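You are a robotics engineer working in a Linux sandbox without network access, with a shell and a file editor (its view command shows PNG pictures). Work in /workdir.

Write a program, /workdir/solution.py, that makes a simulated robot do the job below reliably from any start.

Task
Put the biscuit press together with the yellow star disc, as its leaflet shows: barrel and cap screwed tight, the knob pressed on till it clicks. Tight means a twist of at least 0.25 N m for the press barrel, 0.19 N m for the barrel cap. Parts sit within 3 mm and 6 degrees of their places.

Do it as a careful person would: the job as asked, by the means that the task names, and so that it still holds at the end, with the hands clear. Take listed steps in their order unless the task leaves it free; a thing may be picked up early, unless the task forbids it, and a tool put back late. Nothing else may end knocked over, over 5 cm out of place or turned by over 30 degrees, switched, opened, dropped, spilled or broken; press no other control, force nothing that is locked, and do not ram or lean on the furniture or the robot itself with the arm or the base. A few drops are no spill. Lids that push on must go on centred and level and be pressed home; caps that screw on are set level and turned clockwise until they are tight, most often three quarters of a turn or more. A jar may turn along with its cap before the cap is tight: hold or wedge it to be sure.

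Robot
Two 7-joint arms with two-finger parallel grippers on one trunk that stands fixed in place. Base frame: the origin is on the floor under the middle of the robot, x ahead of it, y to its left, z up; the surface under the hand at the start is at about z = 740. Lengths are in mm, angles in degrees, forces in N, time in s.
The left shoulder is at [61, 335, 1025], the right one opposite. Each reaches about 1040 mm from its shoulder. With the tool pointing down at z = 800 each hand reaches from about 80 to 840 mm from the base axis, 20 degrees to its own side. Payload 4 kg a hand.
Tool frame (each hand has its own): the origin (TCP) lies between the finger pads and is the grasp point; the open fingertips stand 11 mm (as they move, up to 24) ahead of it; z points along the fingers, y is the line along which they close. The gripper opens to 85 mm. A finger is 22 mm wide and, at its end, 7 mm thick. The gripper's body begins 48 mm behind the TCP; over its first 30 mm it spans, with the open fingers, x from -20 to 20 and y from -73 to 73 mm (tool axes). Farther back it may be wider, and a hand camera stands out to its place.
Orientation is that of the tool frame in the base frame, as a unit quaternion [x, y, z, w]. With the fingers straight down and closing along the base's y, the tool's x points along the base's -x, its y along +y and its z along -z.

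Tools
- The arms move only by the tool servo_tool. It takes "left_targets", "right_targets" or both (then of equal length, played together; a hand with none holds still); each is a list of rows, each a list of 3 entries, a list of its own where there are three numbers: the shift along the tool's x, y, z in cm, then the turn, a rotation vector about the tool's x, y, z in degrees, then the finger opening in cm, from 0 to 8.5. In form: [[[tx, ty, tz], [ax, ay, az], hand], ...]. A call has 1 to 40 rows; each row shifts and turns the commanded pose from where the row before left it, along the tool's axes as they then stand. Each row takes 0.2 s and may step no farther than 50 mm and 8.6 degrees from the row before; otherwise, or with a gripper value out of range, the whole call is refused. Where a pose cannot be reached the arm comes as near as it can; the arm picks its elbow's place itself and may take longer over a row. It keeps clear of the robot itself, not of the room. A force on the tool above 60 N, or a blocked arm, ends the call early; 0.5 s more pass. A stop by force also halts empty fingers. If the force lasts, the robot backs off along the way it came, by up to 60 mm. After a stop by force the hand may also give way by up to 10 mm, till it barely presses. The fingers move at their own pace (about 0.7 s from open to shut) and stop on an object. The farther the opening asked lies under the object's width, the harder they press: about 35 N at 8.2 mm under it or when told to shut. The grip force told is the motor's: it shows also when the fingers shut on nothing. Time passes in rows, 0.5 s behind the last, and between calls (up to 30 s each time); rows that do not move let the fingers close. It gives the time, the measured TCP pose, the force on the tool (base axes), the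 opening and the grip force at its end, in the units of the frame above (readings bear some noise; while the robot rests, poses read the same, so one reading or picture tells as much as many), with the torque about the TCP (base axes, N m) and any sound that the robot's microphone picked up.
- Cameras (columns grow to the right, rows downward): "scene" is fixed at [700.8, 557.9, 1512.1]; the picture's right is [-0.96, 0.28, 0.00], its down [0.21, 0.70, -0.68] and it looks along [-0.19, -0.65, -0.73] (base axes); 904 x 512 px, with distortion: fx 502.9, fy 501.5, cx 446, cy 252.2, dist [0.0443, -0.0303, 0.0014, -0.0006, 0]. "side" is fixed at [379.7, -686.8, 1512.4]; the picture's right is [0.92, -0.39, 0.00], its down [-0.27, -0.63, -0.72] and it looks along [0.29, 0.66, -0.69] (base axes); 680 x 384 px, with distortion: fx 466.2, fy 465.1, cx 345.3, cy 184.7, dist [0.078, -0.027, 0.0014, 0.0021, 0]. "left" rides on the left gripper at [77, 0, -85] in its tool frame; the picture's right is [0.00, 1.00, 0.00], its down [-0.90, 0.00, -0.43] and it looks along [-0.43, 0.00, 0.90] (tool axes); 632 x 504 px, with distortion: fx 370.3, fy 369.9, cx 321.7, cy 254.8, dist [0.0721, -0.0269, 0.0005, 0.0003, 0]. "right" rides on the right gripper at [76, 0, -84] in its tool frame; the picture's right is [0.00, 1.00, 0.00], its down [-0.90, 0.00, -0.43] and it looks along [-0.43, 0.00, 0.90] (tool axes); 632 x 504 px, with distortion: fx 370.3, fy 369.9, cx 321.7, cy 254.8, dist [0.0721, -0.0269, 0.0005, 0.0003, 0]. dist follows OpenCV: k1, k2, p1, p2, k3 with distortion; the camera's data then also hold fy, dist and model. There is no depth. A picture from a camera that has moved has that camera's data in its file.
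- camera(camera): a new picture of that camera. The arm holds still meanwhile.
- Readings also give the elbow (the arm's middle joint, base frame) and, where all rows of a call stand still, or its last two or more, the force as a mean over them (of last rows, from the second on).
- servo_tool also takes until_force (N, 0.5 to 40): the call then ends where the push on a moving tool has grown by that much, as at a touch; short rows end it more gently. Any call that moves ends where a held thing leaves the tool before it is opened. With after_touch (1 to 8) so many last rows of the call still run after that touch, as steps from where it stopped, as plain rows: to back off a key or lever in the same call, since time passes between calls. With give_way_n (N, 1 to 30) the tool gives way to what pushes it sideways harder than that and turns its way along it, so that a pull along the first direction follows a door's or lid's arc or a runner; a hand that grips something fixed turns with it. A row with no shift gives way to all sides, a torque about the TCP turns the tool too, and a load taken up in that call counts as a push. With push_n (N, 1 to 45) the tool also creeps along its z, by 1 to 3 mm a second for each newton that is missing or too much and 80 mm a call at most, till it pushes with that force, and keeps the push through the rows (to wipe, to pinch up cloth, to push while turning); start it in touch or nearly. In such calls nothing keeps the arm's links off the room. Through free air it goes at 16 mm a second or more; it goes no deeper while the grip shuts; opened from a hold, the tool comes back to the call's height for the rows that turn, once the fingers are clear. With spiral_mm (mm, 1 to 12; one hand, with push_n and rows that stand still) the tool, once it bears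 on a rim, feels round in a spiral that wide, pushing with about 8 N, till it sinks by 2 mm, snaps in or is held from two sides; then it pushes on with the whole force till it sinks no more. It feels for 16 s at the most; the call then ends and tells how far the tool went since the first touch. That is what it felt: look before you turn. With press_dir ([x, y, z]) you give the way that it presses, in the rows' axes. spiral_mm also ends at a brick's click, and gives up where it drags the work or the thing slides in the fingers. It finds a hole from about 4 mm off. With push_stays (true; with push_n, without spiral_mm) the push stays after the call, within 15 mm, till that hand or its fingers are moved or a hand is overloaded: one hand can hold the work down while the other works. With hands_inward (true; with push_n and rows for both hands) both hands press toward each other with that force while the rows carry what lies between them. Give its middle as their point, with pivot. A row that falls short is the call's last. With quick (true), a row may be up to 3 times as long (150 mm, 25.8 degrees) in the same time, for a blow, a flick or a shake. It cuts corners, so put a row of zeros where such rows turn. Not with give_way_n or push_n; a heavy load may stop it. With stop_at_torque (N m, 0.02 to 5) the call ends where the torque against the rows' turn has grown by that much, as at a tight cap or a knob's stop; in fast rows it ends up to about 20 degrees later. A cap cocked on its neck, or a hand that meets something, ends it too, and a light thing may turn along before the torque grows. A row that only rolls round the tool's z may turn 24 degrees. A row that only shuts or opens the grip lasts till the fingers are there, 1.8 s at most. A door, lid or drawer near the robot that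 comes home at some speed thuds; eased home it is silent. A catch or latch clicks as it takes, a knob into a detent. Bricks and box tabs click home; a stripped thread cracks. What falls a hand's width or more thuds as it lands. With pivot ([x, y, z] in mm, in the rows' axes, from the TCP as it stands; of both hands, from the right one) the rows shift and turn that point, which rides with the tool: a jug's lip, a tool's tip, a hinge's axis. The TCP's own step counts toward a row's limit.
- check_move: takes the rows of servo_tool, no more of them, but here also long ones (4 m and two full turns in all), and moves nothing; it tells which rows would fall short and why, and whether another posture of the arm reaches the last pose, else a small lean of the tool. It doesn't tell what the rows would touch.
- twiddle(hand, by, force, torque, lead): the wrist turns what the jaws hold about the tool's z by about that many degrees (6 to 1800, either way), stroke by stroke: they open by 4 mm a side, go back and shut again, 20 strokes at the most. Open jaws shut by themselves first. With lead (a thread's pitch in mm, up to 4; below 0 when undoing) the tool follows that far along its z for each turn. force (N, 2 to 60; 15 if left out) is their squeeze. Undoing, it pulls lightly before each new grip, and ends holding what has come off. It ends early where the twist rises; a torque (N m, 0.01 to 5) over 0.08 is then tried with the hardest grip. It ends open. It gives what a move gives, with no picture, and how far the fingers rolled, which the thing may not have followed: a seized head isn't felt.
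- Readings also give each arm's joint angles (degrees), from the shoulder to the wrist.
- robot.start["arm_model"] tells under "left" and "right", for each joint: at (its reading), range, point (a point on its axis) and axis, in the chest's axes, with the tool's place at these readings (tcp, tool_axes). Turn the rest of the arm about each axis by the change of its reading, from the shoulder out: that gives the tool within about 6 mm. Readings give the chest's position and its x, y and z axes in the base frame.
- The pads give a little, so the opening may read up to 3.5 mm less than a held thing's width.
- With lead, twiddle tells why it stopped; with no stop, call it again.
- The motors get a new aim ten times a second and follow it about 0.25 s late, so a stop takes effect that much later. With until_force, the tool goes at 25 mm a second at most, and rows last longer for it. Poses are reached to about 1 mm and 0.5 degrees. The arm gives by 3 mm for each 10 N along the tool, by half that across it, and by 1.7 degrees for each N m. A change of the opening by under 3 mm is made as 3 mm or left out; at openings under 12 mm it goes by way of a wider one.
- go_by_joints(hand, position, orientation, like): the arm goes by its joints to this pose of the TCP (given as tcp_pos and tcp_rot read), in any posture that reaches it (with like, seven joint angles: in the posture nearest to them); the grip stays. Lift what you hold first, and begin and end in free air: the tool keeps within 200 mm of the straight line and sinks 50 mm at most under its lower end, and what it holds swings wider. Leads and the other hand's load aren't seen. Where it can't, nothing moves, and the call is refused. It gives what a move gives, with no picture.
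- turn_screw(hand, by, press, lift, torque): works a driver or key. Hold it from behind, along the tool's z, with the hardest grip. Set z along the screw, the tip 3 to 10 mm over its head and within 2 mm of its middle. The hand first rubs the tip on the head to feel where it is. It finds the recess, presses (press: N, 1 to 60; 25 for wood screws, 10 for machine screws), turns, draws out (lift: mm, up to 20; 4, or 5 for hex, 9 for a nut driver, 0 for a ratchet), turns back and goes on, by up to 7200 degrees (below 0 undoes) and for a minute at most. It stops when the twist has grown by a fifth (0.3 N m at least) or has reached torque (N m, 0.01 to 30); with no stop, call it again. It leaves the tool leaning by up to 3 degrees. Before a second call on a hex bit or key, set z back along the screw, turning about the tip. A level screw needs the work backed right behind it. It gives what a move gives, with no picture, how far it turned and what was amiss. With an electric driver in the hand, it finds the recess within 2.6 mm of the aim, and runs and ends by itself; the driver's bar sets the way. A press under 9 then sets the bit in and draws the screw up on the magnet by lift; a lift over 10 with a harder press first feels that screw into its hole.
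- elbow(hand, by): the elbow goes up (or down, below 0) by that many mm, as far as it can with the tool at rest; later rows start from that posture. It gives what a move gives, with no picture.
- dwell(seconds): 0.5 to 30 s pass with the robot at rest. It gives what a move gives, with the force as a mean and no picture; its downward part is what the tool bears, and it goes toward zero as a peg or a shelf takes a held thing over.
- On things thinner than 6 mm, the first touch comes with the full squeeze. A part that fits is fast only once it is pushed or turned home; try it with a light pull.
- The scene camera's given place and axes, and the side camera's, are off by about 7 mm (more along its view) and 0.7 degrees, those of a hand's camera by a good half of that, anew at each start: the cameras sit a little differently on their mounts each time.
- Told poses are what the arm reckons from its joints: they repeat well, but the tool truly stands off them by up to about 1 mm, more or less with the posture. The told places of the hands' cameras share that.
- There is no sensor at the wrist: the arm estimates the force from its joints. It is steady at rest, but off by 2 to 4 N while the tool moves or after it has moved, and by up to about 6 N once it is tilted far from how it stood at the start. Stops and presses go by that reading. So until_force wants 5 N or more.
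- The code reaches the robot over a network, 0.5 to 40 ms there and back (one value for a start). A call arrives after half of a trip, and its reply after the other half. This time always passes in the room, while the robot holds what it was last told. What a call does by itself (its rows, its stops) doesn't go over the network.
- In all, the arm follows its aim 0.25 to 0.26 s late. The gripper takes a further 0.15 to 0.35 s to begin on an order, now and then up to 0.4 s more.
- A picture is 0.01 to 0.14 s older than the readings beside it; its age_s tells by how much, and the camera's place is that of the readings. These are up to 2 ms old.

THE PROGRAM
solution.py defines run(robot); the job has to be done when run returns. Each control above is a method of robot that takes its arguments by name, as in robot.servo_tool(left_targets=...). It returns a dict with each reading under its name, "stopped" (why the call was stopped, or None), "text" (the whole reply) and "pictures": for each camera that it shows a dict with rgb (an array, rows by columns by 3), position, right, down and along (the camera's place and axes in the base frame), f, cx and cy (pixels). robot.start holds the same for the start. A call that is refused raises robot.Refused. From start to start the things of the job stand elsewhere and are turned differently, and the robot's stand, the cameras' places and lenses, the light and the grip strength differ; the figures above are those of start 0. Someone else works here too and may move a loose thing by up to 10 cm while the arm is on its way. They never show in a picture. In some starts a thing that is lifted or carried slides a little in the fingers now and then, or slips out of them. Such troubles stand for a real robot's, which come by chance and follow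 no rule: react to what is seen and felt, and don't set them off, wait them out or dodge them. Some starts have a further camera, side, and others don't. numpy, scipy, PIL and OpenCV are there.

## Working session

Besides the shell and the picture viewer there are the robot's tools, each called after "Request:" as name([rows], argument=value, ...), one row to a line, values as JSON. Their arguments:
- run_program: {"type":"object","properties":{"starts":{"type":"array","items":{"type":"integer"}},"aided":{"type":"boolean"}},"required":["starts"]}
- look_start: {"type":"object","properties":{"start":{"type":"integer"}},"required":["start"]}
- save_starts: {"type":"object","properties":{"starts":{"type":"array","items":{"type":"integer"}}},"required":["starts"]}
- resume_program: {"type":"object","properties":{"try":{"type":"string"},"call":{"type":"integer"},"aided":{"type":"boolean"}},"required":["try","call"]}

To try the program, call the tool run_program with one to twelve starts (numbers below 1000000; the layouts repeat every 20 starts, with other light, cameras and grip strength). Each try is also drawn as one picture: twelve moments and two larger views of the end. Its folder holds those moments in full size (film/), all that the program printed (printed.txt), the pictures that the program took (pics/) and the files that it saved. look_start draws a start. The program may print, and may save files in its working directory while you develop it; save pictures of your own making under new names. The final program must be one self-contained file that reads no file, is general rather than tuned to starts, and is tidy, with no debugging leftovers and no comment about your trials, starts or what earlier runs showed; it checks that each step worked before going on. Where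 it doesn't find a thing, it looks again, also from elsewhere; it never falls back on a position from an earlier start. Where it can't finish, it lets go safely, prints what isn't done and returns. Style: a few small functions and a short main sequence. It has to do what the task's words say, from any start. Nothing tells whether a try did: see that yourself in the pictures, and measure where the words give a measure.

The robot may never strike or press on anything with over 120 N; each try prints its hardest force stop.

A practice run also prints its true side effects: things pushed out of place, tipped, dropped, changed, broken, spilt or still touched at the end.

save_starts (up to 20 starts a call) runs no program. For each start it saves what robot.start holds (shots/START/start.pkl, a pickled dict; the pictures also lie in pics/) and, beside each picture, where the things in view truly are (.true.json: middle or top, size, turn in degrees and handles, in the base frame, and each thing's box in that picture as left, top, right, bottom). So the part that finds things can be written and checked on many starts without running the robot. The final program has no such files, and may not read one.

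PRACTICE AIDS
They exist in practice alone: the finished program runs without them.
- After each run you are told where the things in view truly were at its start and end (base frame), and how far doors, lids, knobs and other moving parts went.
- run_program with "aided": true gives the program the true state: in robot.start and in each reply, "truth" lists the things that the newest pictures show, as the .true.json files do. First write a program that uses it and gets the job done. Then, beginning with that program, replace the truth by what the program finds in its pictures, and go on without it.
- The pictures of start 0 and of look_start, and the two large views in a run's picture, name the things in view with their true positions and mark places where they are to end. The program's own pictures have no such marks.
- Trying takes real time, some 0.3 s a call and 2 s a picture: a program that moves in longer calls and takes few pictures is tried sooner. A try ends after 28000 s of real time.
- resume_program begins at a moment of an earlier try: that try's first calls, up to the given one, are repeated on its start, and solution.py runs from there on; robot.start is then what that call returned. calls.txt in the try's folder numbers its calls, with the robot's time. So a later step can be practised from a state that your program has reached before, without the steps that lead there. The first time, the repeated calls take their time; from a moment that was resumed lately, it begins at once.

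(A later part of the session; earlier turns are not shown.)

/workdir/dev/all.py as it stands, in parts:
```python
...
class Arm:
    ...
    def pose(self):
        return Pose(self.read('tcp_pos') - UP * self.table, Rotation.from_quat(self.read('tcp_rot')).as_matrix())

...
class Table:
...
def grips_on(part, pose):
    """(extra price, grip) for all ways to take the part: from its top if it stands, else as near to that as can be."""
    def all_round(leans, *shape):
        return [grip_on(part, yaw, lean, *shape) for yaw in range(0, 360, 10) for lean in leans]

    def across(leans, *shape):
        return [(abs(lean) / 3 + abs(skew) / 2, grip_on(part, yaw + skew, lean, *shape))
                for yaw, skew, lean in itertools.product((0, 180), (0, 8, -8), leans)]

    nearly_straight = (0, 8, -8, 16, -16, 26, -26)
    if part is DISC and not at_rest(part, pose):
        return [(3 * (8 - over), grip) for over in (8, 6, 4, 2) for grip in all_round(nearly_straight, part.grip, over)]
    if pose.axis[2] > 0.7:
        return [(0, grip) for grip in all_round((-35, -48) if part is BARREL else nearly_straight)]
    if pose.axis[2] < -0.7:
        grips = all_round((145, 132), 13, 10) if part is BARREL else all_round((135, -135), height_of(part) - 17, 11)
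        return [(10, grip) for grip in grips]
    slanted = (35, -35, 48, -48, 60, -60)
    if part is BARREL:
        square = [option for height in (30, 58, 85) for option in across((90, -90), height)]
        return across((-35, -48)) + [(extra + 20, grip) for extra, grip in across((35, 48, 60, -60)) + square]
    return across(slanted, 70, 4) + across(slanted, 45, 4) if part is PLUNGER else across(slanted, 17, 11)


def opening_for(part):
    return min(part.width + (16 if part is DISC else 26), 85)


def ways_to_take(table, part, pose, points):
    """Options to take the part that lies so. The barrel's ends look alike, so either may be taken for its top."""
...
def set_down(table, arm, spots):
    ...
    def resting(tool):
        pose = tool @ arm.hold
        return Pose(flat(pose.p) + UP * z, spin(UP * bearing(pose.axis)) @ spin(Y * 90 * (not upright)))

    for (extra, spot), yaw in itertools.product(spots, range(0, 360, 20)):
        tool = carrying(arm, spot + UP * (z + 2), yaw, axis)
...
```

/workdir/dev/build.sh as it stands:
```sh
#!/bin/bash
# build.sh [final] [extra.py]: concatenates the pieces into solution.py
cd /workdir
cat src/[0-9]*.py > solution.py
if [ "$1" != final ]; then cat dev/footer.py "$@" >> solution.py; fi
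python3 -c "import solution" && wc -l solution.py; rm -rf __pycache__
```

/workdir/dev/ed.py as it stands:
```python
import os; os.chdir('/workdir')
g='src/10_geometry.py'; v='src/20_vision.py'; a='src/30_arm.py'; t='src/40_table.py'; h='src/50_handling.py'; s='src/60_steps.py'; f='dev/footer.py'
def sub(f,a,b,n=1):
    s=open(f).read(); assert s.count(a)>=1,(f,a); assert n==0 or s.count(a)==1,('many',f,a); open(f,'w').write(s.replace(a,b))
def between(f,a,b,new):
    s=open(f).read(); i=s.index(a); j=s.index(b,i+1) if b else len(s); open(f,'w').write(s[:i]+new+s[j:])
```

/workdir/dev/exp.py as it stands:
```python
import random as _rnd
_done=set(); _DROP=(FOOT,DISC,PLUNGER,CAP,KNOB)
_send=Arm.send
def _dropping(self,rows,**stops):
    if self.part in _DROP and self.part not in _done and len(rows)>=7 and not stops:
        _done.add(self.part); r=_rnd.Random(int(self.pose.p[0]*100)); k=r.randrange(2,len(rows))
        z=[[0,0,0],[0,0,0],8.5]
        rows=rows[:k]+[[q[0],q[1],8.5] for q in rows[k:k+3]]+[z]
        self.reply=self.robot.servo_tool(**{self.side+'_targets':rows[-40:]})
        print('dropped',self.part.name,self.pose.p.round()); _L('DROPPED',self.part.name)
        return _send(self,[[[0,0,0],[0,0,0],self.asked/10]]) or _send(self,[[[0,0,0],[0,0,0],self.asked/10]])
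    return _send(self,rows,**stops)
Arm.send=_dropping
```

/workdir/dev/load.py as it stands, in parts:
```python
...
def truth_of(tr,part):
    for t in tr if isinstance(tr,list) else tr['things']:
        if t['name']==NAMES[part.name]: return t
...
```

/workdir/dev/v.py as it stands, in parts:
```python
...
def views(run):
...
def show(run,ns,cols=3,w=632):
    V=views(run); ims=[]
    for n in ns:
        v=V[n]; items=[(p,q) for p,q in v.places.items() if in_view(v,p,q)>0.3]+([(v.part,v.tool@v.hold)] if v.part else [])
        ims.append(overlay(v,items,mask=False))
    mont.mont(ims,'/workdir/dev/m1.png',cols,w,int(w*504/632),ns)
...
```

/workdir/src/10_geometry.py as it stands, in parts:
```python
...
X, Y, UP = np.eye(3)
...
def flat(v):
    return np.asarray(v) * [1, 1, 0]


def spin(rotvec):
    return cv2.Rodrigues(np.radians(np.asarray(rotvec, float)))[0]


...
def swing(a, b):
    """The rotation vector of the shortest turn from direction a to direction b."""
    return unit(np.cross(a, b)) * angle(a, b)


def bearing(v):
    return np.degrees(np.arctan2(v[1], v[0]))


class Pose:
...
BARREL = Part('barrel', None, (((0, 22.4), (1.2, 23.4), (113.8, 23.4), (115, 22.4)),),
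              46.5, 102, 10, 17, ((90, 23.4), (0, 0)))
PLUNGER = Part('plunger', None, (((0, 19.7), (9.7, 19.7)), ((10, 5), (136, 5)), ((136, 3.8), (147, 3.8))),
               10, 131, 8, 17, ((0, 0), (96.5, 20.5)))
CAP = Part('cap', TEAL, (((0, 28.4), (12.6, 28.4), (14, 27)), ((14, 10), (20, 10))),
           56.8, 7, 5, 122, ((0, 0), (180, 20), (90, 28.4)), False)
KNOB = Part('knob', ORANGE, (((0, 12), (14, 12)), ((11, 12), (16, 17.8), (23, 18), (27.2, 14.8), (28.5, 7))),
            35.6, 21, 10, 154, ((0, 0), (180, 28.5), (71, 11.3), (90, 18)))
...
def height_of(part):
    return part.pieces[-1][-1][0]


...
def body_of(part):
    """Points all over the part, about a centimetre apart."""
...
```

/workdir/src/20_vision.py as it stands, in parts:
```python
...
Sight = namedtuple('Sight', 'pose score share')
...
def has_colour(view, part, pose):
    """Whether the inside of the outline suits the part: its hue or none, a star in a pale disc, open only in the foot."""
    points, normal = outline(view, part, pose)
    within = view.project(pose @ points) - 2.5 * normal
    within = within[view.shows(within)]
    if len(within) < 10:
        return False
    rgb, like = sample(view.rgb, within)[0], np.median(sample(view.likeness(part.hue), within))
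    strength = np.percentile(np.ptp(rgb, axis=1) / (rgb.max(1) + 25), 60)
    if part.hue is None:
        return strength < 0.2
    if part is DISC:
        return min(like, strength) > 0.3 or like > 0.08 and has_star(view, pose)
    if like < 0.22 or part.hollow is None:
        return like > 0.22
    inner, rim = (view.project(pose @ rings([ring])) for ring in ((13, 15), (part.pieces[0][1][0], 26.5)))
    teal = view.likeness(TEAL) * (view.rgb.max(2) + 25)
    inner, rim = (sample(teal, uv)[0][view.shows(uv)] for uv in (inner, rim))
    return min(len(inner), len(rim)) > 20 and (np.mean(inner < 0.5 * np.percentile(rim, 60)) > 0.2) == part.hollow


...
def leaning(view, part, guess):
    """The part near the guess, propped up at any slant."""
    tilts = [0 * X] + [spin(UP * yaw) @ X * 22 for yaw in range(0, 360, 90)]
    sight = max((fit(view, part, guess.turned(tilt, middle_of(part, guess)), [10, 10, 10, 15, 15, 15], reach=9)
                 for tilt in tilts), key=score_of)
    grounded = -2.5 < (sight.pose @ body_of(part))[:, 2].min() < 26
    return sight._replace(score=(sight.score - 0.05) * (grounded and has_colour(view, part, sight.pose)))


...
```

View /workdir/dev/m1.png

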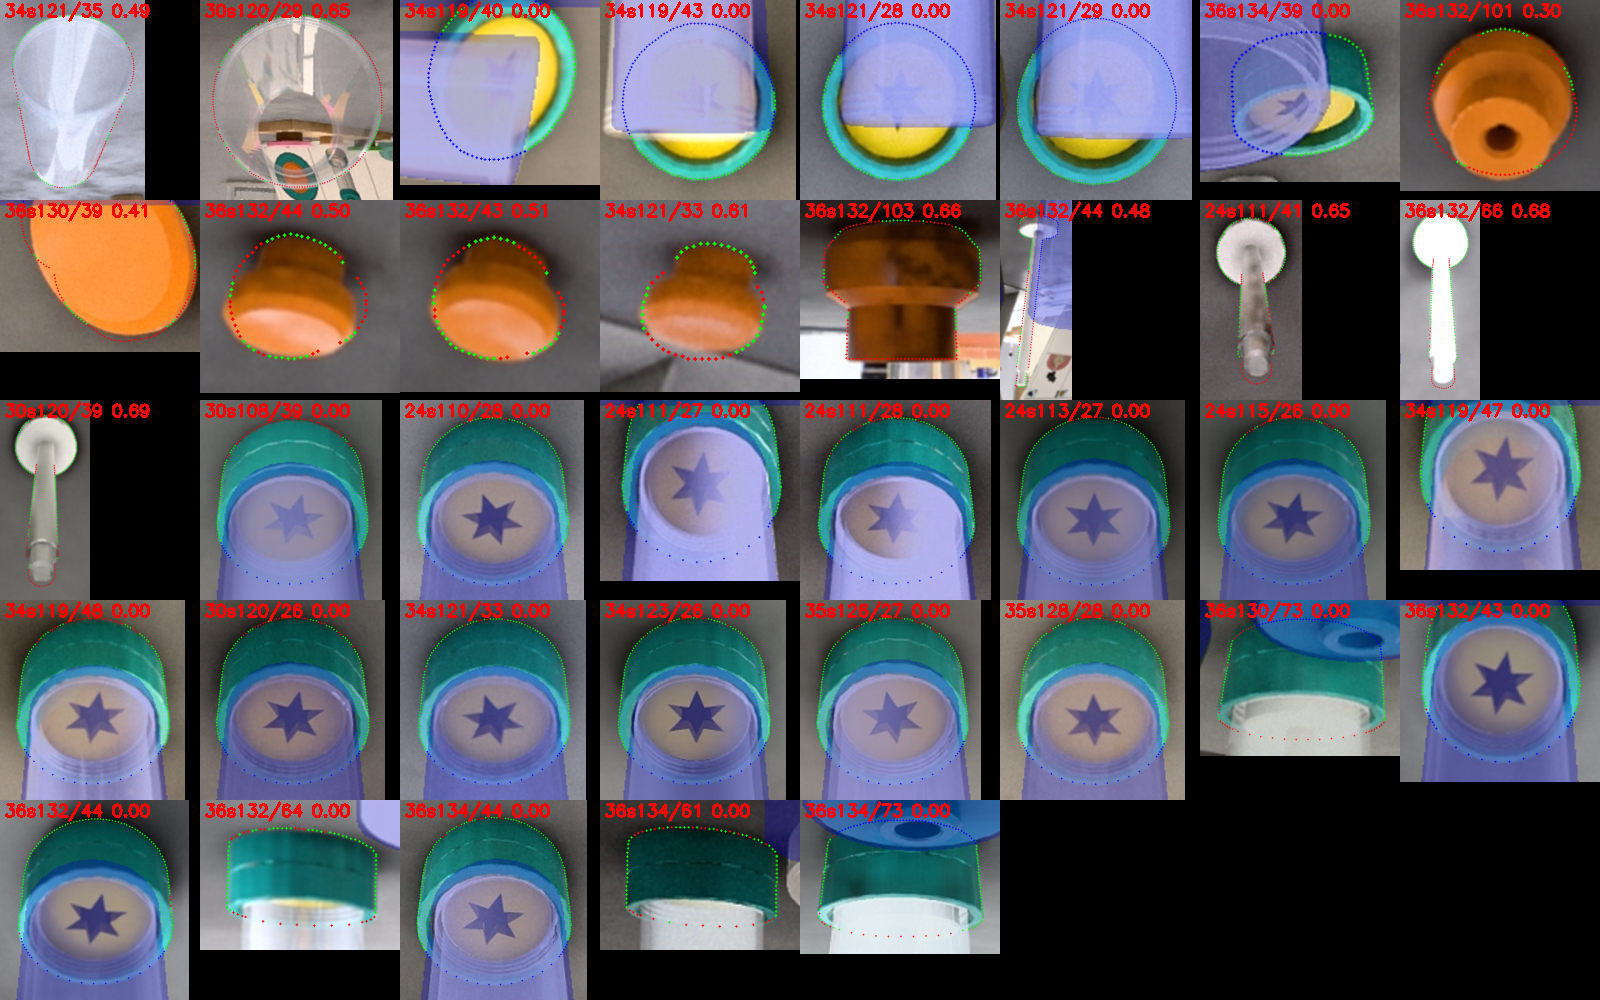

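```bash
cd /workdir/dev; export OMP_NUM_THREADS=1 OPENBLAS_NUM_THREADS=1
python3 - <<'E'
from ed import *
sub(v,"for ring in ((13, 15), (part","for ring in ((30 if part.veil else 13, 15), (part")
sub(v,"    return min(len(inner), len(rim)) > 20 and (np.mean","    if min(len(inner), len(rim)) <= 20:\n        return bool(part.veil)\n    return (np.mean")
E
python3 t25.py cM foot; sed -n '/^def has_star/,/^def in_view/p' ../src/20_vision.py; grep -n "TROUBLE\|= see\|LOST\|= survey\|> pick\|> set_down" ../runs/036_start132/log.txt | sed -n '/insert the knob slipped/,$p' | sed 's/  */ /g' | cut -c1-200 | head -40
```

```text
foot         n  139 <.3   5 <.6   5 <.7   5 <.8   5 mean 0.956 err [1.08 1.87 2.3 ]
press        n  225 <.3   1 <.6   1 <.7   1 <.8   3 mean 0.956 err [1.19 1.99 2.51]
def has_star(view, pose):
    """Whether a circle round the disc's middle crosses six points of a hole."""
    circle = sample(view.rgb, view.project(pose @ rings([(height_of(DISC), 8)], 48)))[0]
    waves = np.linalg.norm(np.fft.rfft(circle, axis=0), axis=1)
    return waves[6] > 0.6 * np.linalg.norm(waves[1:])


def has_colour(view, part, pose):
    """Whether the inside of the outline suits the part: its hue or none, a star in a pale disc, open only in the foot."""
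    points, normal = outline(view, part, pose)
    within = view.project(pose @ points) - 2.5 * normal
    within = within[view.shows(within)]
    if len(within) < 10:
        return False
    rgb, like = sample(view.rgb, within)[0], np.median(sample(view.likeness(part.hue), within))
    strength = np.percentile(np.ptp(rgb, axis=1) / (rgb.max(1) + 25), 60)
    if part.hue is None:
        return strength < 0.2
    if part is DISC:
        return min(like, strength) > 0.3 or like > 0.08 and has_star(view, pose)
    if like < 0.22 or part.hollow is None:
        return like > 0.22
    inner, rim = (view.project(pose @ rings([ring])) for ring in ((30 if part.veil else 13, 15), (part.pieces[0][1][0], 26.5)))
    teal = view.likeness(TEAL) * (view.rgb.max(2) + 25)
    inner, rim = (sample(teal, uv)[0][view.shows(uv)] for uv in (inner, rim))
    if min(len(inner), len(rim)) <= 20:
        return bool(part.veil)
    return (np.mean(inner < 0.5 * np.percentile(rim, 60)) > 0.2) == part.hollow


def in_view(view, part, pose):
724:1041.2 c579 TROUBLE in insert the knob slipped out of the fingers
726:1041.2 c579 = lose LOST knob [482.6 22.1 0. ]
739:1059.0 c593 = survey foot [408.6 45. 0. ] ax [0. 0. 1.]; knob [566.7 100.9 0. ] ax [0. 0. 1.] clutter 478
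743:1059.0 c593 > pick knob
746:1064.9 c596 = see knob [570.4 100.6 28.5] score 0.96 share 1.00 err [ 1.4 -0.4 0.2] true [569.0, 101.0, 754.0] tilt 180 yaw 9.0
747:1064.9 c596 TROUBLE in pick the knob does not lie as it did
755:1069.6 c599 > pick knob
758:1074.0 c602 = see knob [569.4 101.6 28.5] score 0.83 share 1.00 err [0.4 0.6 0.2] true [569.0, 101.0, 754.0] tilt 180 yaw 9.0
762:1078.9 c605 = see knob [568.1 100.3 28.5] score 0.69 share 1.00 err [-0.9 -0.7 0.2] true [569.0, 101.0, 754.0] tilt 180 yaw 9.0
766:1084.5 c608 > set_down left
774:1101.9 c616 > pick knob
777:1104.7 c619 = see knob [589.3 103.8 11.3] score 0.97 share 1.00 err [-0.2 -0.5 -0.1] true [584.0, 92.0, 756.0] tilt 67 yaw 102.0
778:1104.7 c619 TROUBLE in pick the knob does not lie as it did
786:1109.2 c622 > pick knob
790:1117.1 c626 = see knob [592.7 107.7 17.4] score 0.88 share 1.00 err [2.2 3.3 4.2] true [584.0, 92.0, 756.0] tilt 67 yaw 102.0
791:1117.1 c626 TROUBLE in pick the knob does not lie as it did
799:1121.7 c629 > pick knob
803:1124.6 c633 = see knob [592. 104.7 12.2] score 0.87 share 1.00 err [1.8 1.2 1.7] true [584.0, 92.0, 756.0] tilt 67 yaw 102.0
804:1124.6 c633 TROUBLE in pick the knob does not lie as it did
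812:1129.1 c636 > pick knob
816:1136.5 c640 = see knob [590.4 103. 12.2] score 0.97 share 1.00 err [ 0.2 -0.6 1.7] true [584.0, 92.0, 756.0] tilt 67 yaw 102.0
820:1139.6 c643 = see knob [590.4 103.9 12.2] score 0.97 share 1.00 err [0.5 0.2 1.7] true [584.0, 92.0, 756.0] tilt 67 yaw 102.0
824:1143.5 c646 > set_down left
835:1157.0 c655 > pick knob
839:1163.7 c659 = see knob [583. 40.2 0. ] score 0.99 share 1.00 err [2. 1.2 0.2] true [581.0, 39.0, 754.0] tilt 0 yaw 79.0
843:1166.8 c662 = see knob [582.3 40.2 0. ] score 0.99 share 1.00 err [1.3 1.2 0.2] true [581.0, 39.0, 754.0] tilt 0 yaw 79.0
851:1173.6 c668 = see foot [409.3 46.8 0. ] score 0.89 share 0.61 err [1.3 0.8 0.2] true [408.0, 46.0, 752.0] tilt 0 yaw -101.0
883:1210.5 c699 = see foot [409.5 46.3 0. ] score 0.90 share 0.58 err [1.5 0.3 0.2] true [408.0, 46.0, 752.0] tilt 0 yaw -101.0
893:1220.7 c707 = see foot [409.6 46.2 0. ] score 0.90 share 0.57 err [1.6 0.2 0.2] true [408.0, 46.0, 752.0] tilt 0 yaw -101.0
```

```bash
cd /workdir/dev; export OMP_NUM_THREADS=1 OPENBLAS_NUM_THREADS=1
python3 - <<'E'
from ed import *
sub(v,"""    grounded = -2.5 < (sight.pose @ body_of(part))[:, 2].min() < 26
    return sight._replace(score=(sight.score - 0.05) * (grounded and has_colour(view, part, sight.pose)))
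""","""    pose = Pose(sight.pose.p, spin(swing(guess.axis, sight.pose.axis)) @ guess.R)
    grounded = -2.5 < (pose @ body_of(part))[:, 2].min() < 26
    return Sight(pose, (sight.score - 0.05) * (grounded and has_colour(view, part, pose)), sight.share)
""")
E
grep -n "= survey" ../runs/036_start131/log.txt | tail -1 | cut -c1-400; sed -n '/insert the plunger slipped/,$p' ../runs/036_start131/log.txt | head -24 | sed 's/  */ /g' | cut -c1-200; python3 - <<'E'
from v import *
V=views('036_start131'); print(len(V)); show('036_start131',[len(V)-2,len(V)-1],2); print(truth_of(V[-1].e['truth'],PLUNGER))
E
```

```text
310: 445.0 c249  = survey cap [643.1  68.9   0. ] ax [0. 0. 1.]; knob [ 698.6 -236.9    0. ] ax [0. 0. 1.]; foot [492.3  -2.6   0. ] ax [0. 0. 1.]; plunger [695.   35.2  20.5] ax [ 0.9  0.4 -0.1] clutter 481
 425.5 c238 TROUBLE in insert the plunger slipped out of the fingers
 425.5 c238 > withdraw 
 425.5 c238 = lose LOST plunger [624.8 27.2 0. ]
 425.5 c238 > survey 
 427.2 c240 . L servo 5 [600.2 69.4 296.4] yaw 120 lean 15.3 w 85.1 F [1.7, -0.2, 0.5] J [ 27 32 12 67 -18 71 47] ez 640 
 427.2 c241 view 40 left
 433.2 c242 . L servo 14 [441.7 501.1 274.9] yaw 120 lean 0.3 w 85.1 F [1.0, 0.1, 0.0] J [-8 17 22 93 -7 72 92] ez 686 
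 436.1 c244 . R servo 11 [ 634.3 -207.5 299.7] yaw -100 lean 0.3 w 85.1 F [-0.2, -1.8, 0.9] J [16 40 11 49 -7 91 72] ez 605 
 436.1 c245 view 41 right
 441.3 c246 . R servo 11 [ 440. -500.4 274. ] yaw -120 lean 0.2 w 85.1 F [-1.0, -1.1, 0.3] J [-9 17 20 93 -6 71 91] ez 687 
 445.0 c248 . L servo 12 [697.2 171.8 272.1] yaw 120 lean 29.7 w 85.1 F [0.2, 0.9, -1.0] J [ 8 37 10 67 -35 64 72] ez 618 
 445.0 c249 view 42 left
 445.0 c249 = survey cap [643.1 68.9 0. ] ax [0. 0. 1.]; knob [ 698.6 -236.9 0. ] ax [0. 0. 1.]; foot [492.3 -2.6 0. ] ax [0. 0. 1.]; plunger [695. 35.2 20.5] ax [ 0.9 0.4 -0.1] clutter 481
 445.0 c249 > fit_part plunger
 445.0 c249 > place_foot 
 445.0 c249 > insert plunger
 445.0 c249 > pick plunger
 445.0 c249 TROUBLE in pick there is no way to take the plunger
 445.0 c249 > withdraw 
 445.0 c249 > fit_part plunger
 445.0 c249 > place_foot 
 445.0 c249 > insert plunger
 445.0 c249 > pick plunger
 445.0 c249 TROUBLE in pick there is no way to take the plunger
43
{'name': 'press plunger', 'centre': [762.0, 65.0, 754.0], 'size': [39.0, 39.0, 147.0], 'yaw': 120.0, 'tilt': 95, 'foot_top_z': [719.0, 788.0]}
```

View /workdir/dev/m1.png

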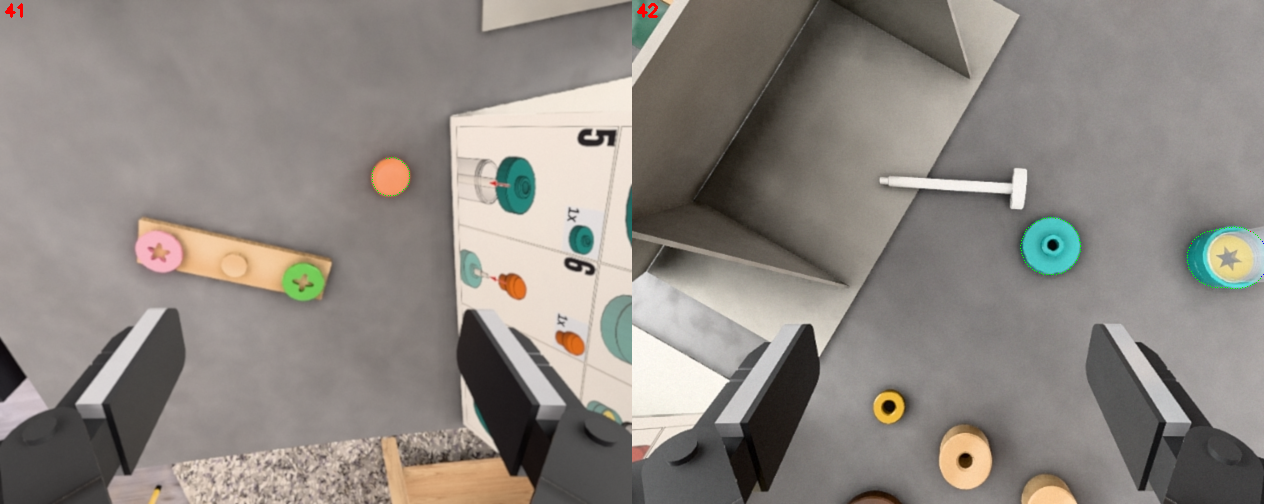

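```bash
cd /workdir/dev; export OMP_NUM_THREADS=1 OPENBLAS_NUM_THREADS=1
python3 - <<'E'
from ed import *
between(h,"    slanted = (35","def opening_for",'''    slanted, square = (35, -35, 48, -48, 60, -60), (90, -90)
    if part is BARREL:
        good = across((-35, -48))
        poor = across((35, 48, 60, -60)) + across(square, 30) + across(square, 58) + across(square, 85)
    elif part is PLUNGER:
        good, poor = across(slanted, 70, 4) + across(slanted, 45, 4), across(square, 35, 4)
    else:
        good, poor = across(slanted, 17, 11), across(square, 17, 11)
    return good + [(extra + 20, grip) for extra, grip in poor]


''')
sub(h,"""        pose = tool @ arm.hold
        return Pose(flat(pose.p) + UP * z, spin(UP * bearing(pose.axis)) @ spin(Y * 90 * (not upright)))
""","""        pose = tool @ arm.hold
        tilt, height = (0, 0) if upright else min(part.rests, key=lambda rest: abs(rest[0] - 80))
        return Pose(flat(pose.p) + UP * height, spin(UP * bearing(pose.axis)) @ spin(Y * tilt))
""")
E
python3 - <<'E'
from load import *
import pickle,time
st=pickle.load(open('/workdir/shots/0/start.pkl','rb'))
T=Table(types.SimpleNamespace(start=st,Refused=KeyError))
pts=np.zeros((0,3))
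for part,(tilt,z) in ((PLUNGER,(96.5,20.5)),(KNOB,(71,11.3)),(CAP,(90,28.4)),(BARREL,(90,23.4))):
    print(part.name)
    for x in (300,400,550,700,780):
        row=[]
        for y in (-400,-200,0,200):
            cs=[]
            for yaw in range(0,360,45):
                R=spin(UP*yaw)@spin(Y*tilt); p=Pose(np.array([x,y,z])-flat(R[:,2])*height_of(part)/2,R)
                cs.append(min([o[0] for o in ways_to_take(T,part,p,pts)],default=np.inf))
            row.append('%d/%3.0f'%(np.isinf(cs).sum(),np.max([c for c in cs if c<np.inf],initial=0)))
        print('  ',x,row)
E
```

```text
plunger
   300 ['1/ 59', '0/ 60', '0/ 57', '0/ 61']
   400 ['0/ 78', '0/ 52', '0/ 59', '0/ 52']
   550 ['0/ 70', '0/ 49', '0/ 61', '0/ 50']
   700 ['0/ 75', '0/ 61', '0/ 67', '0/ 61']
   780 ['0/114', '1/ 90', '3/ 74', '1/ 91']
knob
   300 ['0/ 73', '0/ 45', '0/ 48', '0/ 46']
   400 ['0/ 67', '0/ 42', '0/ 46', '0/ 43']
   550 ['0/ 64', '0/ 39', '0/ 41', '0/ 40']
   700 ['0/ 52', '0/ 48', '0/ 70', '0/ 48']
   780 ['0/ 95', '0/ 92', '0/ 91', '0/ 92']
cap
   300 ['1/ 53', '0/ 61', '0/ 56', '0/ 63']
   400 ['0/ 76', '0/ 51', '0/ 57', '0/ 51']
   550 ['0/ 65', '0/ 47', '0/ 56', '0/ 48']
   700 ['0/ 68', '0/ 68', '0/ 74', '0/ 68']
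   780 ['1/ 95', '1/ 95', '3/ 75', '1/ 95']
barrel
   300 ['0/ 53', '0/ 58', '0/ 57', '0/ 57']
   400 ['0/ 57', '0/ 49', '0/ 57', '0/ 49']
   550 ['0/ 63', '0/ 61', '0/ 58', '0/ 60']
   700 ['0/ 58', '0/ 57', '0/ 62', '0/ 57']
   780 ['0/ 86', '0/ 74', '0/ 74', '0/ 74']
```

```bash
cd /workdir; dev/build.sh dev/exp.py
```

```text
1481 solution.py
```

Request:
run_program(starts=[131,132,133,135,136,137], aided=true)

```text
start 131: the program ran to its end; ended at 604 s after 455 calls; force stops 0; side effects: none; picture: runs/043_start131/film.png
truly, at the start (base frame, mm): biscuit press foot middle [642.0, -32.0, 752.0], turned -14.0 degrees; yellow star disc middle [522.0, -308.0, 761.0], turned 66.0 degrees; press plunger middle [723.0, 11.0, 813.0], turned 103.0 degrees; press barrel middle [440.0, -138.0, 763.0], turned -31.0 degrees; barrel cap middle [644.0, 69.0, 750.0], turned -82.0 degrees; plunger knob middle [700.0, -237.0, 754.0], turned 106.0 degrees; pressing block middle [530.0, 285.0, 752.0], turned 90.0 degrees; pink flower disc middle [450.0, -277.0, 761.0], turned 66.0 degrees; pressing block middle [620.0, 285.0, 752.0], turned 90.0 degrees; disc rest middle [522.0, -308.0, 749.0], turned 156.0 degrees; green clover disc middle [593.0, -339.0, 761.0], turned 66.0 degrees; strainer plate middle [540.0, 390.0, 748.0], turned 90.0 degrees; thrust collar middle [705.0, 285.0, 744.0], turned 90.0 degrees; pressing plate middle [660.0, 390.0, 753.0], turned 90.0 degrees
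truly, at the end (base frame, mm): biscuit press foot middle [532.0, -22.0, 752.0], turned -83.0 degrees; yellow star disc middle [530.0, -21.0, 760.0], turned 64.0 degrees; press plunger middle [723.0, 11.0, 813.0], turned 103.0 degrees; press barrel middle [440.0, -138.0, 763.0], turned -31.0 degrees; barrel cap middle [644.0, 69.0, 750.0], turned -82.0 degrees; plunger knob middle [700.0, -237.0, 754.0], turned 106.0 degrees; strainer plate middle [540.0, 390.0, 748.0], turned 90.0 degrees; pink flower disc middle [453.0, -283.0, 761.0], turned 67.0 degrees; green clover disc middle [596.0, -345.0, 761.0], turned 67.0 degrees; disc rest middle [524.0, -314.0, 749.0], turned 157.0 degrees; pressing block middle [530.0, 285.0, 752.0], turned 90.0 degrees; pressing block middle [620.0, 285.0, 752.0], turned 90.0 degrees; thrust collar middle [705.0, 285.0, 744.0], turned 90.0 degrees
dropped foot [500.   0.  51.]
Trouble: the foot slipped out of the fingers.
dropped yellow disc [ 509. -238.  125.]
Trouble: the yellow disc slipped out of the fingers.
Trouble: the yellow disc was caught 10 mm over its place.
Trouble: the yellow disc was caught 9 mm over its place.
Trouble: the yellow disc was caught 10 mm over its place.
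Trouble: the yellow disc was caught 7 mm over its place.
Trouble: the yellow disc was caught 9 mm over its place.
Trouble: the yellow disc was caught 6 mm over its place.
Trouble: the yellow disc was caught 9 mm over its place.
Trouble: the yellow disc was caught 9 mm over its place.
Trouble: the yellow disc was caught 9 mm over its place.
Not done: yellow disc, barrel, plunger, cap, knob.
t=604 calls=455 views=48 cpu=31

start 132: the program ran to its end; ended at 1036 s after 617 calls; force stops 0; side effects: none; picture: runs/043_start132/film.png
truly, at the start (base frame, mm): biscuit press foot middle [505.0, -210.0, 752.0], turned -88.0 degrees; yellow star disc middle [625.0, -125.0, 761.0], turned 90.0 degrees; press plunger middle [580.0, 195.0, 813.0], turned -123.0 degrees; press barrel middle [700.0, 245.0, 763.0], turned 168.0 degrees; barrel cap middle [702.0, 72.0, 750.0], turned 155.0 degrees; plunger knob middle [558.0, 93.0, 754.0], turned -96.0 degrees; pink flower disc middle [547.0, -125.0, 761.0], turned 90.0 degrees; disc rest middle [625.0, -125.0, 749.0], turned -180.0 degrees; green clover disc middle [703.0, -125.0, 761.0], turned 90.0 degrees; pressing block middle [530.0, 485.0, 752.0], turned 90.0 degrees; pressing block middle [620.0, 485.0, 752.0], turned 90.0 degrees; biscuit press leaflet middle [872.0, -194.0, 873.0], turned -86.0 degrees; carton leaflet middle [886.0, 280.0, 873.0], turned 90.0 degrees
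truly, at the end (base frame, mm): biscuit press foot middle [404.0, 14.0, 752.0], turned -19.0 degrees; yellow star disc middle [404.0, 14.0, 754.0], turned 139.0 degrees; press plunger middle [404.0, 14.0, 830.0], turned -30.0 degrees; press barrel middle [404.0, 14.0, 814.0], turned -76.0 degrees; barrel cap middle [404.0, 14.0, 872.0], turned 84.0 degrees; plunger knob middle [404.0, 14.0, 909.0], turned 148.0 degrees; pressing block middle [530.0, 485.0, 752.0], turned 90.0 degrees; strainer plate middle [540.0, 590.0, 748.0], turned 90.0 degrees; pressing block middle [620.0, 485.0, 752.0], turned 90.0 degrees; pressing plate middle [660.0, 590.0, 753.0], turned 90.0 degrees
truly, parts that move: brown carton front top flap turns from 90 (shut) to 0 (open) degrees: 0 at the start, 0 to 0 on the way, 0 at the end; brown carton back top flap turns from 90 (shut) to 0 (open) degrees: 0 at the start, 0 to 0 on the way, 0 at the end; brown carton left top flap turns from 90 (shut) to 0 (open) degrees: 0 at the start, 0 to 0 on the way, 0 at the end
Trouble: the foot does not lie as it did.
dropped foot [401.  45.  49.]
Trouble: the foot slipped out of the fingers.
dropped yellow disc [460.  -6.  75.]
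Trouble: the yellow disc slipped out of the fingers.
Trouble: the barrel does not meet the thread, so its other end goes down.
dropped plunger [456.  66. 306.]
Trouble: the plunger slipped out of the fingers.
Trouble: the plunger is not between the fingers.
Trouble: the right arm fell short.
Trouble: the right arm was stopped: stopped in row 7 (right hand): the force on the tool changed by as much as was asked; the commanded pose now lies on the row's line, as far along as the tool got.
dropped cap [596.  37. 138.]
Trouble: the cap slipped out of the fingers.
dropped knob [494.  16. 174.]
Trouble: the knob slipped out of the fingers.
Trouble: the knob is not between the fingers.
Trouble: the knob is not between the fingers.
The press is put together.
t=1036 calls=617 views=93 cpu=88

start 133: the program ran to its end; ended at 815 s after 499 calls; force stops 0; side effects: none; picture: runs/043_start133/film.png
truly, at the start (base frame, mm): biscuit press foot middle [547.0, -154.0, 752.0], turned -142.0 degrees; yellow star disc middle [531.0, -261.0, 761.0], turned 102.0 degrees; press plunger middle [628.0, 115.0, 813.0], turned -107.0 degrees; press barrel middle [625.0, 218.0, 763.0], turned -23.0 degrees; barrel cap middle [377.0, -114.0, 750.0], turned -88.0 degrees; plunger knob middle [692.0, -45.0, 754.0], turned -115.0 degrees; pink flower disc middle [455.0, -277.0, 761.0], turned 102.0 degrees; disc rest middle [531.0, -261.0, 749.0], turned -168.0 degrees; green clover disc middle [607.0, -245.0, 761.0], turned 102.0 degrees; biscuit press leaflet middle [874.0, -263.0, 873.0], turned -91.0 degrees; pressing block middle [530.0, 385.0, 752.0], turned 90.0 degrees
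truly, at the end (base frame, mm): biscuit press foot middle [476.0, 2.0, 752.0], turned -171.0 degrees; yellow star disc middle [475.0, 2.0, 754.0], turned 91.0 degrees; press plunger middle [476.0, 3.0, 830.0], turned -116.0 degrees; press barrel middle [476.0, 2.0, 814.0], turned 173.0 degrees; barrel cap middle [476.0, 2.0, 872.0], turned -59.0 degrees; plunger knob middle [476.0, 3.0, 909.0], turned -127.0 degrees; strainer plate middle [540.0, 490.0, 748.0], turned 90.0 degrees; pressing block middle [530.0, 385.0, 752.0], turned 90.0 degrees; pink flower disc middle [455.0, -277.0, 761.0], turned 102.0 degrees; pressing block middle [620.0, 385.0, 752.0], turned 90.0 degrees; pressing plate middle [660.0, 490.0, 753.0], turned 90.0 degrees; disc rest middle [531.0, -261.0, 749.0], turned -168.0 degrees; green clover disc middle [607.0, -245.0, 761.0], turned 102.0 degrees; thrust collar middle [705.0, 385.0, 744.0], turned 90.0 degrees
truly, parts that move: brown carton left top flap turns from 90 (shut) to 0 (open) degrees: 0 at the start, 0 to 0 on the way, 0 at the end; brown carton back top flap turns from 90 (shut) to 0 (open) degrees: 0 at the start, 0 to 0 on the way, 0 at the end
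dropped foot [480.   3.  49.]
Trouble: the foot slipped out of the fingers.
dropped yellow disc [418.  15.  73.]
Trouble: the yellow disc slipped out of the fingers.
Trouble: the barrel does not meet the thread, so its other end goes down.
dropped cap [412. -14. 210.]
Trouble: the cap slipped out of the fingers.
dropped knob [513.  64. 223.]
Trouble: the knob slipped out of the fingers.
The press is put together.
t=815 calls=499 views=74 cpu=55

start 135: the program ran to its end; ended at 821 s after 504 calls; force stops 0; side effects: none; picture: runs/043_start135/film.png
truly, at the start (base frame, mm): biscuit press foot middle [635.0, 23.0, 752.0], turned 68.0 degrees; yellow star disc middle [614.0, -368.0, 761.0], turned 66.0 degrees; press plunger middle [764.0, -122.0, 813.0], turned -178.0 degrees; press barrel middle [620.0, -151.0, 763.0], turned -37.0 degrees; barrel cap middle [507.0, -159.0, 750.0], turned 81.0 degrees; plunger knob middle [523.0, 51.0, 754.0], turned 121.0 degrees; pink flower disc middle [543.0, -336.0, 761.0], turned 66.0 degrees; disc rest middle [614.0, -368.0, 749.0], turned 156.0 degrees; green clover disc middle [686.0, -399.0, 761.0], turned 66.0 degrees; pressing block middle [580.0, 285.0, 752.0], turned 90.0 degrees; pressing block middle [670.0, 285.0, 752.0], turned 90.0 degrees; strainer plate middle [590.0, 390.0, 748.0], turned 90.0 degrees
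truly, at the end (base frame, mm): biscuit press foot middle [400.0, 4.0, 752.0], turned 85.0 degrees; yellow star disc middle [401.0, 5.0, 754.0], turned 45.0 degrees; press plunger middle [400.0, 4.0, 830.0], turned 89.0 degrees; press barrel middle [400.0, 4.0, 814.0], turned 15.0 degrees; barrel cap middle [400.0, 4.0, 872.0], turned 33.0 degrees; plunger knob middle [486.0, 380.0, 761.0], turned 15.0 degrees; pink flower disc middle [543.0, -336.0, 761.0], turned 66.0 degrees; strainer plate middle [590.0, 390.0, 748.0], turned 90.0 degrees; disc rest middle [614.0, -368.0, 749.0], turned 156.0 degrees; pressing block middle [580.0, 285.0, 752.0], turned 90.0 degrees; green clover disc middle [686.0, -399.0, 761.0], turned 66.0 degrees
dropped foot [400.  -0.  75.]
Trouble: the foot slipped out of the fingers.
dropped yellow disc [459. -76.  75.]
Trouble: the yellow disc slipped out of the fingers.
Trouble: the barrel does not lie as it did.
Trouble: the barrel slipped out of the fingers.
dropped plunger [667. -70. 231.]
Trouble: the plunger slipped out of the fingers.
dropped cap [478. -45. 164.]
Trouble: the cap slipped out of the fingers.
dropped knob [487.  34. 164.]
Trouble: the knob slipped out of the fingers.
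Trouble: the knob does not lie as it did.
Trouble: there is no way to set the knob down.
Trouble: there is no way to set the knob down.
Trouble: there is no way to set the knob down.
Trouble: there is no way to set the knob down.
Trouble: there is no way to set the knob down.
Trouble: there is no way to set the knob down.
Trouble: there is no way to set the knob down.
Trouble: there is no way to set the knob down.
Not done: knob.
t=821 calls=504 views=74 cpu=52

start 136: the program ran to its end; ended at 1043 s after 625 calls; force stops 0; side effects: bp knob is still touched; picture: runs/043_start136/film.png
truly, at the start (base frame, mm): biscuit press foot middle [736.0, 152.0, 752.0], turned -119.0 degrees; yellow star disc middle [619.0, -260.0, 761.0], turned 87.0 degrees; press plunger middle [629.0, -71.0, 813.0], turned 162.0 degrees; press barrel middle [741.0, -82.0, 763.0], turned -8.0 degrees; barrel cap middle [612.0, 106.0, 750.0], turned 41.0 degrees; plunger knob middle [814.0, -162.0, 754.0], turned -20.0 degrees; pink flower disc middle [541.0, -255.0, 761.0], turned 87.0 degrees; disc rest middle [619.0, -260.0, 749.0], turned 177.0 degrees; green clover disc middle [697.0, -265.0, 761.0], turned 87.0 degrees; pressing block middle [630.0, 385.0, 752.0], turned 90.0 degrees; pressing block middle [720.0, 385.0, 752.0], turned 90.0 degrees; strainer plate middle [640.0, 490.0, 748.0], turned 90.0 degrees
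truly, at the end (base frame, mm): biscuit press foot middle [457.0, 1.0, 752.0], turned 179.0 degrees; yellow star disc middle [457.0, 1.0, 754.0], turned 180.0 degrees; press plunger middle [456.0, 0.0, 830.0], turned 173.0 degrees; press barrel middle [457.0, 1.0, 814.0], turned 146.0 degrees; barrel cap middle [457.0, 1.0, 872.0], turned -10.0 degrees; plunger knob middle [441.0, -500.0, 1001.0], turned 26.0 degrees; strainer plate middle [640.0, 490.0, 748.0], turned 90.0 degrees; pressing block middle [630.0, 385.0, 752.0], turned 90.0 degrees; pink flower disc middle [541.0, -255.0, 761.0], turned 87.0 degrees; pressing block middle [720.0, 385.0, 752.0], turned 90.0 degrees; disc rest middle [619.0, -260.0, 749.0], turned 177.0 degrees; pressing plate middle [760.0, 490.0, 753.0], turned 90.0 degrees; green clover disc middle [697.0, -265.0, 761.0], turned 87.0 degrees
truly, parts that move: brown carton left top flap turns from 90 (shut) to 0 (open) degrees: 0 at the start, 0 to 0 on the way, 0 at the end
dropped foot [607.  79.  76.]
Trouble: the foot slipped out of the fingers.
Trouble: the foot is not seen where it was.
Trouble: the foot is not seen where it was.
Trouble: the foot is not seen where it was.
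Trouble: the foot is not seen where it was.
Trouble: the foot is not seen where it was.
Trouble: the foot is not seen where it was.
dropped yellow disc [520. -33.  73.]
Trouble: the yellow disc slipped out of the fingers.
dropped cap [556.  79. 165.]
Trouble: the cap slipped out of the fingers.
dropped knob [651. -56. 155.]
Trouble: the knob slipped out of the fingers.
Trouble: the knob does not lie as it did.
Trouble: the knob slipped out of the fingers.
Trouble: the knob does not lie as it did.
Trouble: there is no way to set the knob down.
Trouble: there is no way to set the knob down.
Trouble: there is no way to set the knob down.
Trouble: there is no way to set the knob down.
Trouble: there is no way to set the knob down.
Trouble: there is no way to set the knob down.
Not done: knob.
t=1042 calls=625 views=107 cpu=78

start 137: the program ran to its end; ended at 1147 s after 646 calls; force stops 0; side effects: bp plunger on the floor; picture: runs/043_start137/film.png
truly, at the start (base frame, mm): biscuit press foot middle [715.0, -80.0, 752.0], turned -99.0 degrees; yellow star disc middle [551.0, -277.0, 761.0], turned 59.0 degrees; press plunger middle [620.0, -69.0, 813.0], turned 171.0 degrees; press barrel middle [496.0, -96.0, 763.0], turned -19.0 degrees; barrel cap middle [544.0, 38.0, 750.0], turned -70.0 degrees; plunger knob middle [542.0, 117.0, 754.0], turned -43.0 degrees; pink flower disc middle [485.0, -237.0, 761.0], turned 59.0 degrees; disc rest middle [551.0, -277.0, 749.0], turned 149.0 degrees; green clover disc middle [618.0, -318.0, 761.0], turned 59.0 degrees; pressing block middle [530.0, 385.0, 752.0], turned 90.0 degrees; pressing block middle [620.0, 385.0, 752.0], turned 90.0 degrees; thrust collar middle [705.0, 385.0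, 744.0], turned 90.0 degrees; carton leaflet middle [886.0, 180.0, 873.0], turned 90.0 degrees; strainer plate middle [540.0, 490.0, 748.0], turned 90.0 degrees; biscuit press leaflet middle [894.0, -260.0, 873.0], turned -90.0 degrees
truly, at the end (base frame, mm): biscuit press foot middle [399.0, 49.0, 752.0], turned -64.0 degrees; yellow star disc middle [400.0, 49.0, 754.0], turned 60.0 degrees; press plunger middle [386.0, 530.0, 12.0], turned 148.0 degrees; press barrel middle [399.0, 49.0, 814.0], turned -133.0 degrees; barrel cap middle [544.0, 38.0, 750.0], turned -70.0 degrees; plunger knob middle [542.0, 117.0, 754.0], turned -43.0 degrees; strainer plate middle [540.0, 490.0, 748.0], turned 90.0 degrees; pressing block middle [530.0, 385.0, 752.0], turned 90.0 degrees; pressing block middle [620.0, 385.0, 752.0], turned 90.0 degrees; pressing plate middle [660.0, 490.0, 753.0], turned 90.0 degrees; green clover disc middle [618.0, -318.0, 761.0], turned 59.0 degrees; disc rest middle [551.0, -277.0, 749.0], turned 149.0 degrees; pink flower disc middle [485.0, -237.0, 761.0], turned 59.0 degrees; thrust collar middle [705.0, 385.0, 744.0], turned 90.0 degrees
dropped foot [667. -66. 225.]
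Trouble: the foot slipped out of the fingers.
dropped yellow disc [344.  75.  73.]
Trouble: the yellow disc slipped out of the fingers.
dropped plunger [474.  31. 306.]
Trouble: the plunger slipped out of the fingers.
Trouble: the plunger is nowhere to be seen.
Trouble: the plunger is nowhere to be seen.
Trouble: the plunger is nowhere to be seen.
Trouble: the plunger is not seen where it was.
Trouble: the plunger is nowhere to be seen.
Trouble: the plunger is nowhere to be seen.
Trouble: the plunger is nowhere to be seen.
Trouble: the plunger is nowhere to be seen.
Trouble: the plunger is nowhere to be seen.
Not done: plunger, cap, knob.
t=1147 calls=646 views=143 cpu=196
```

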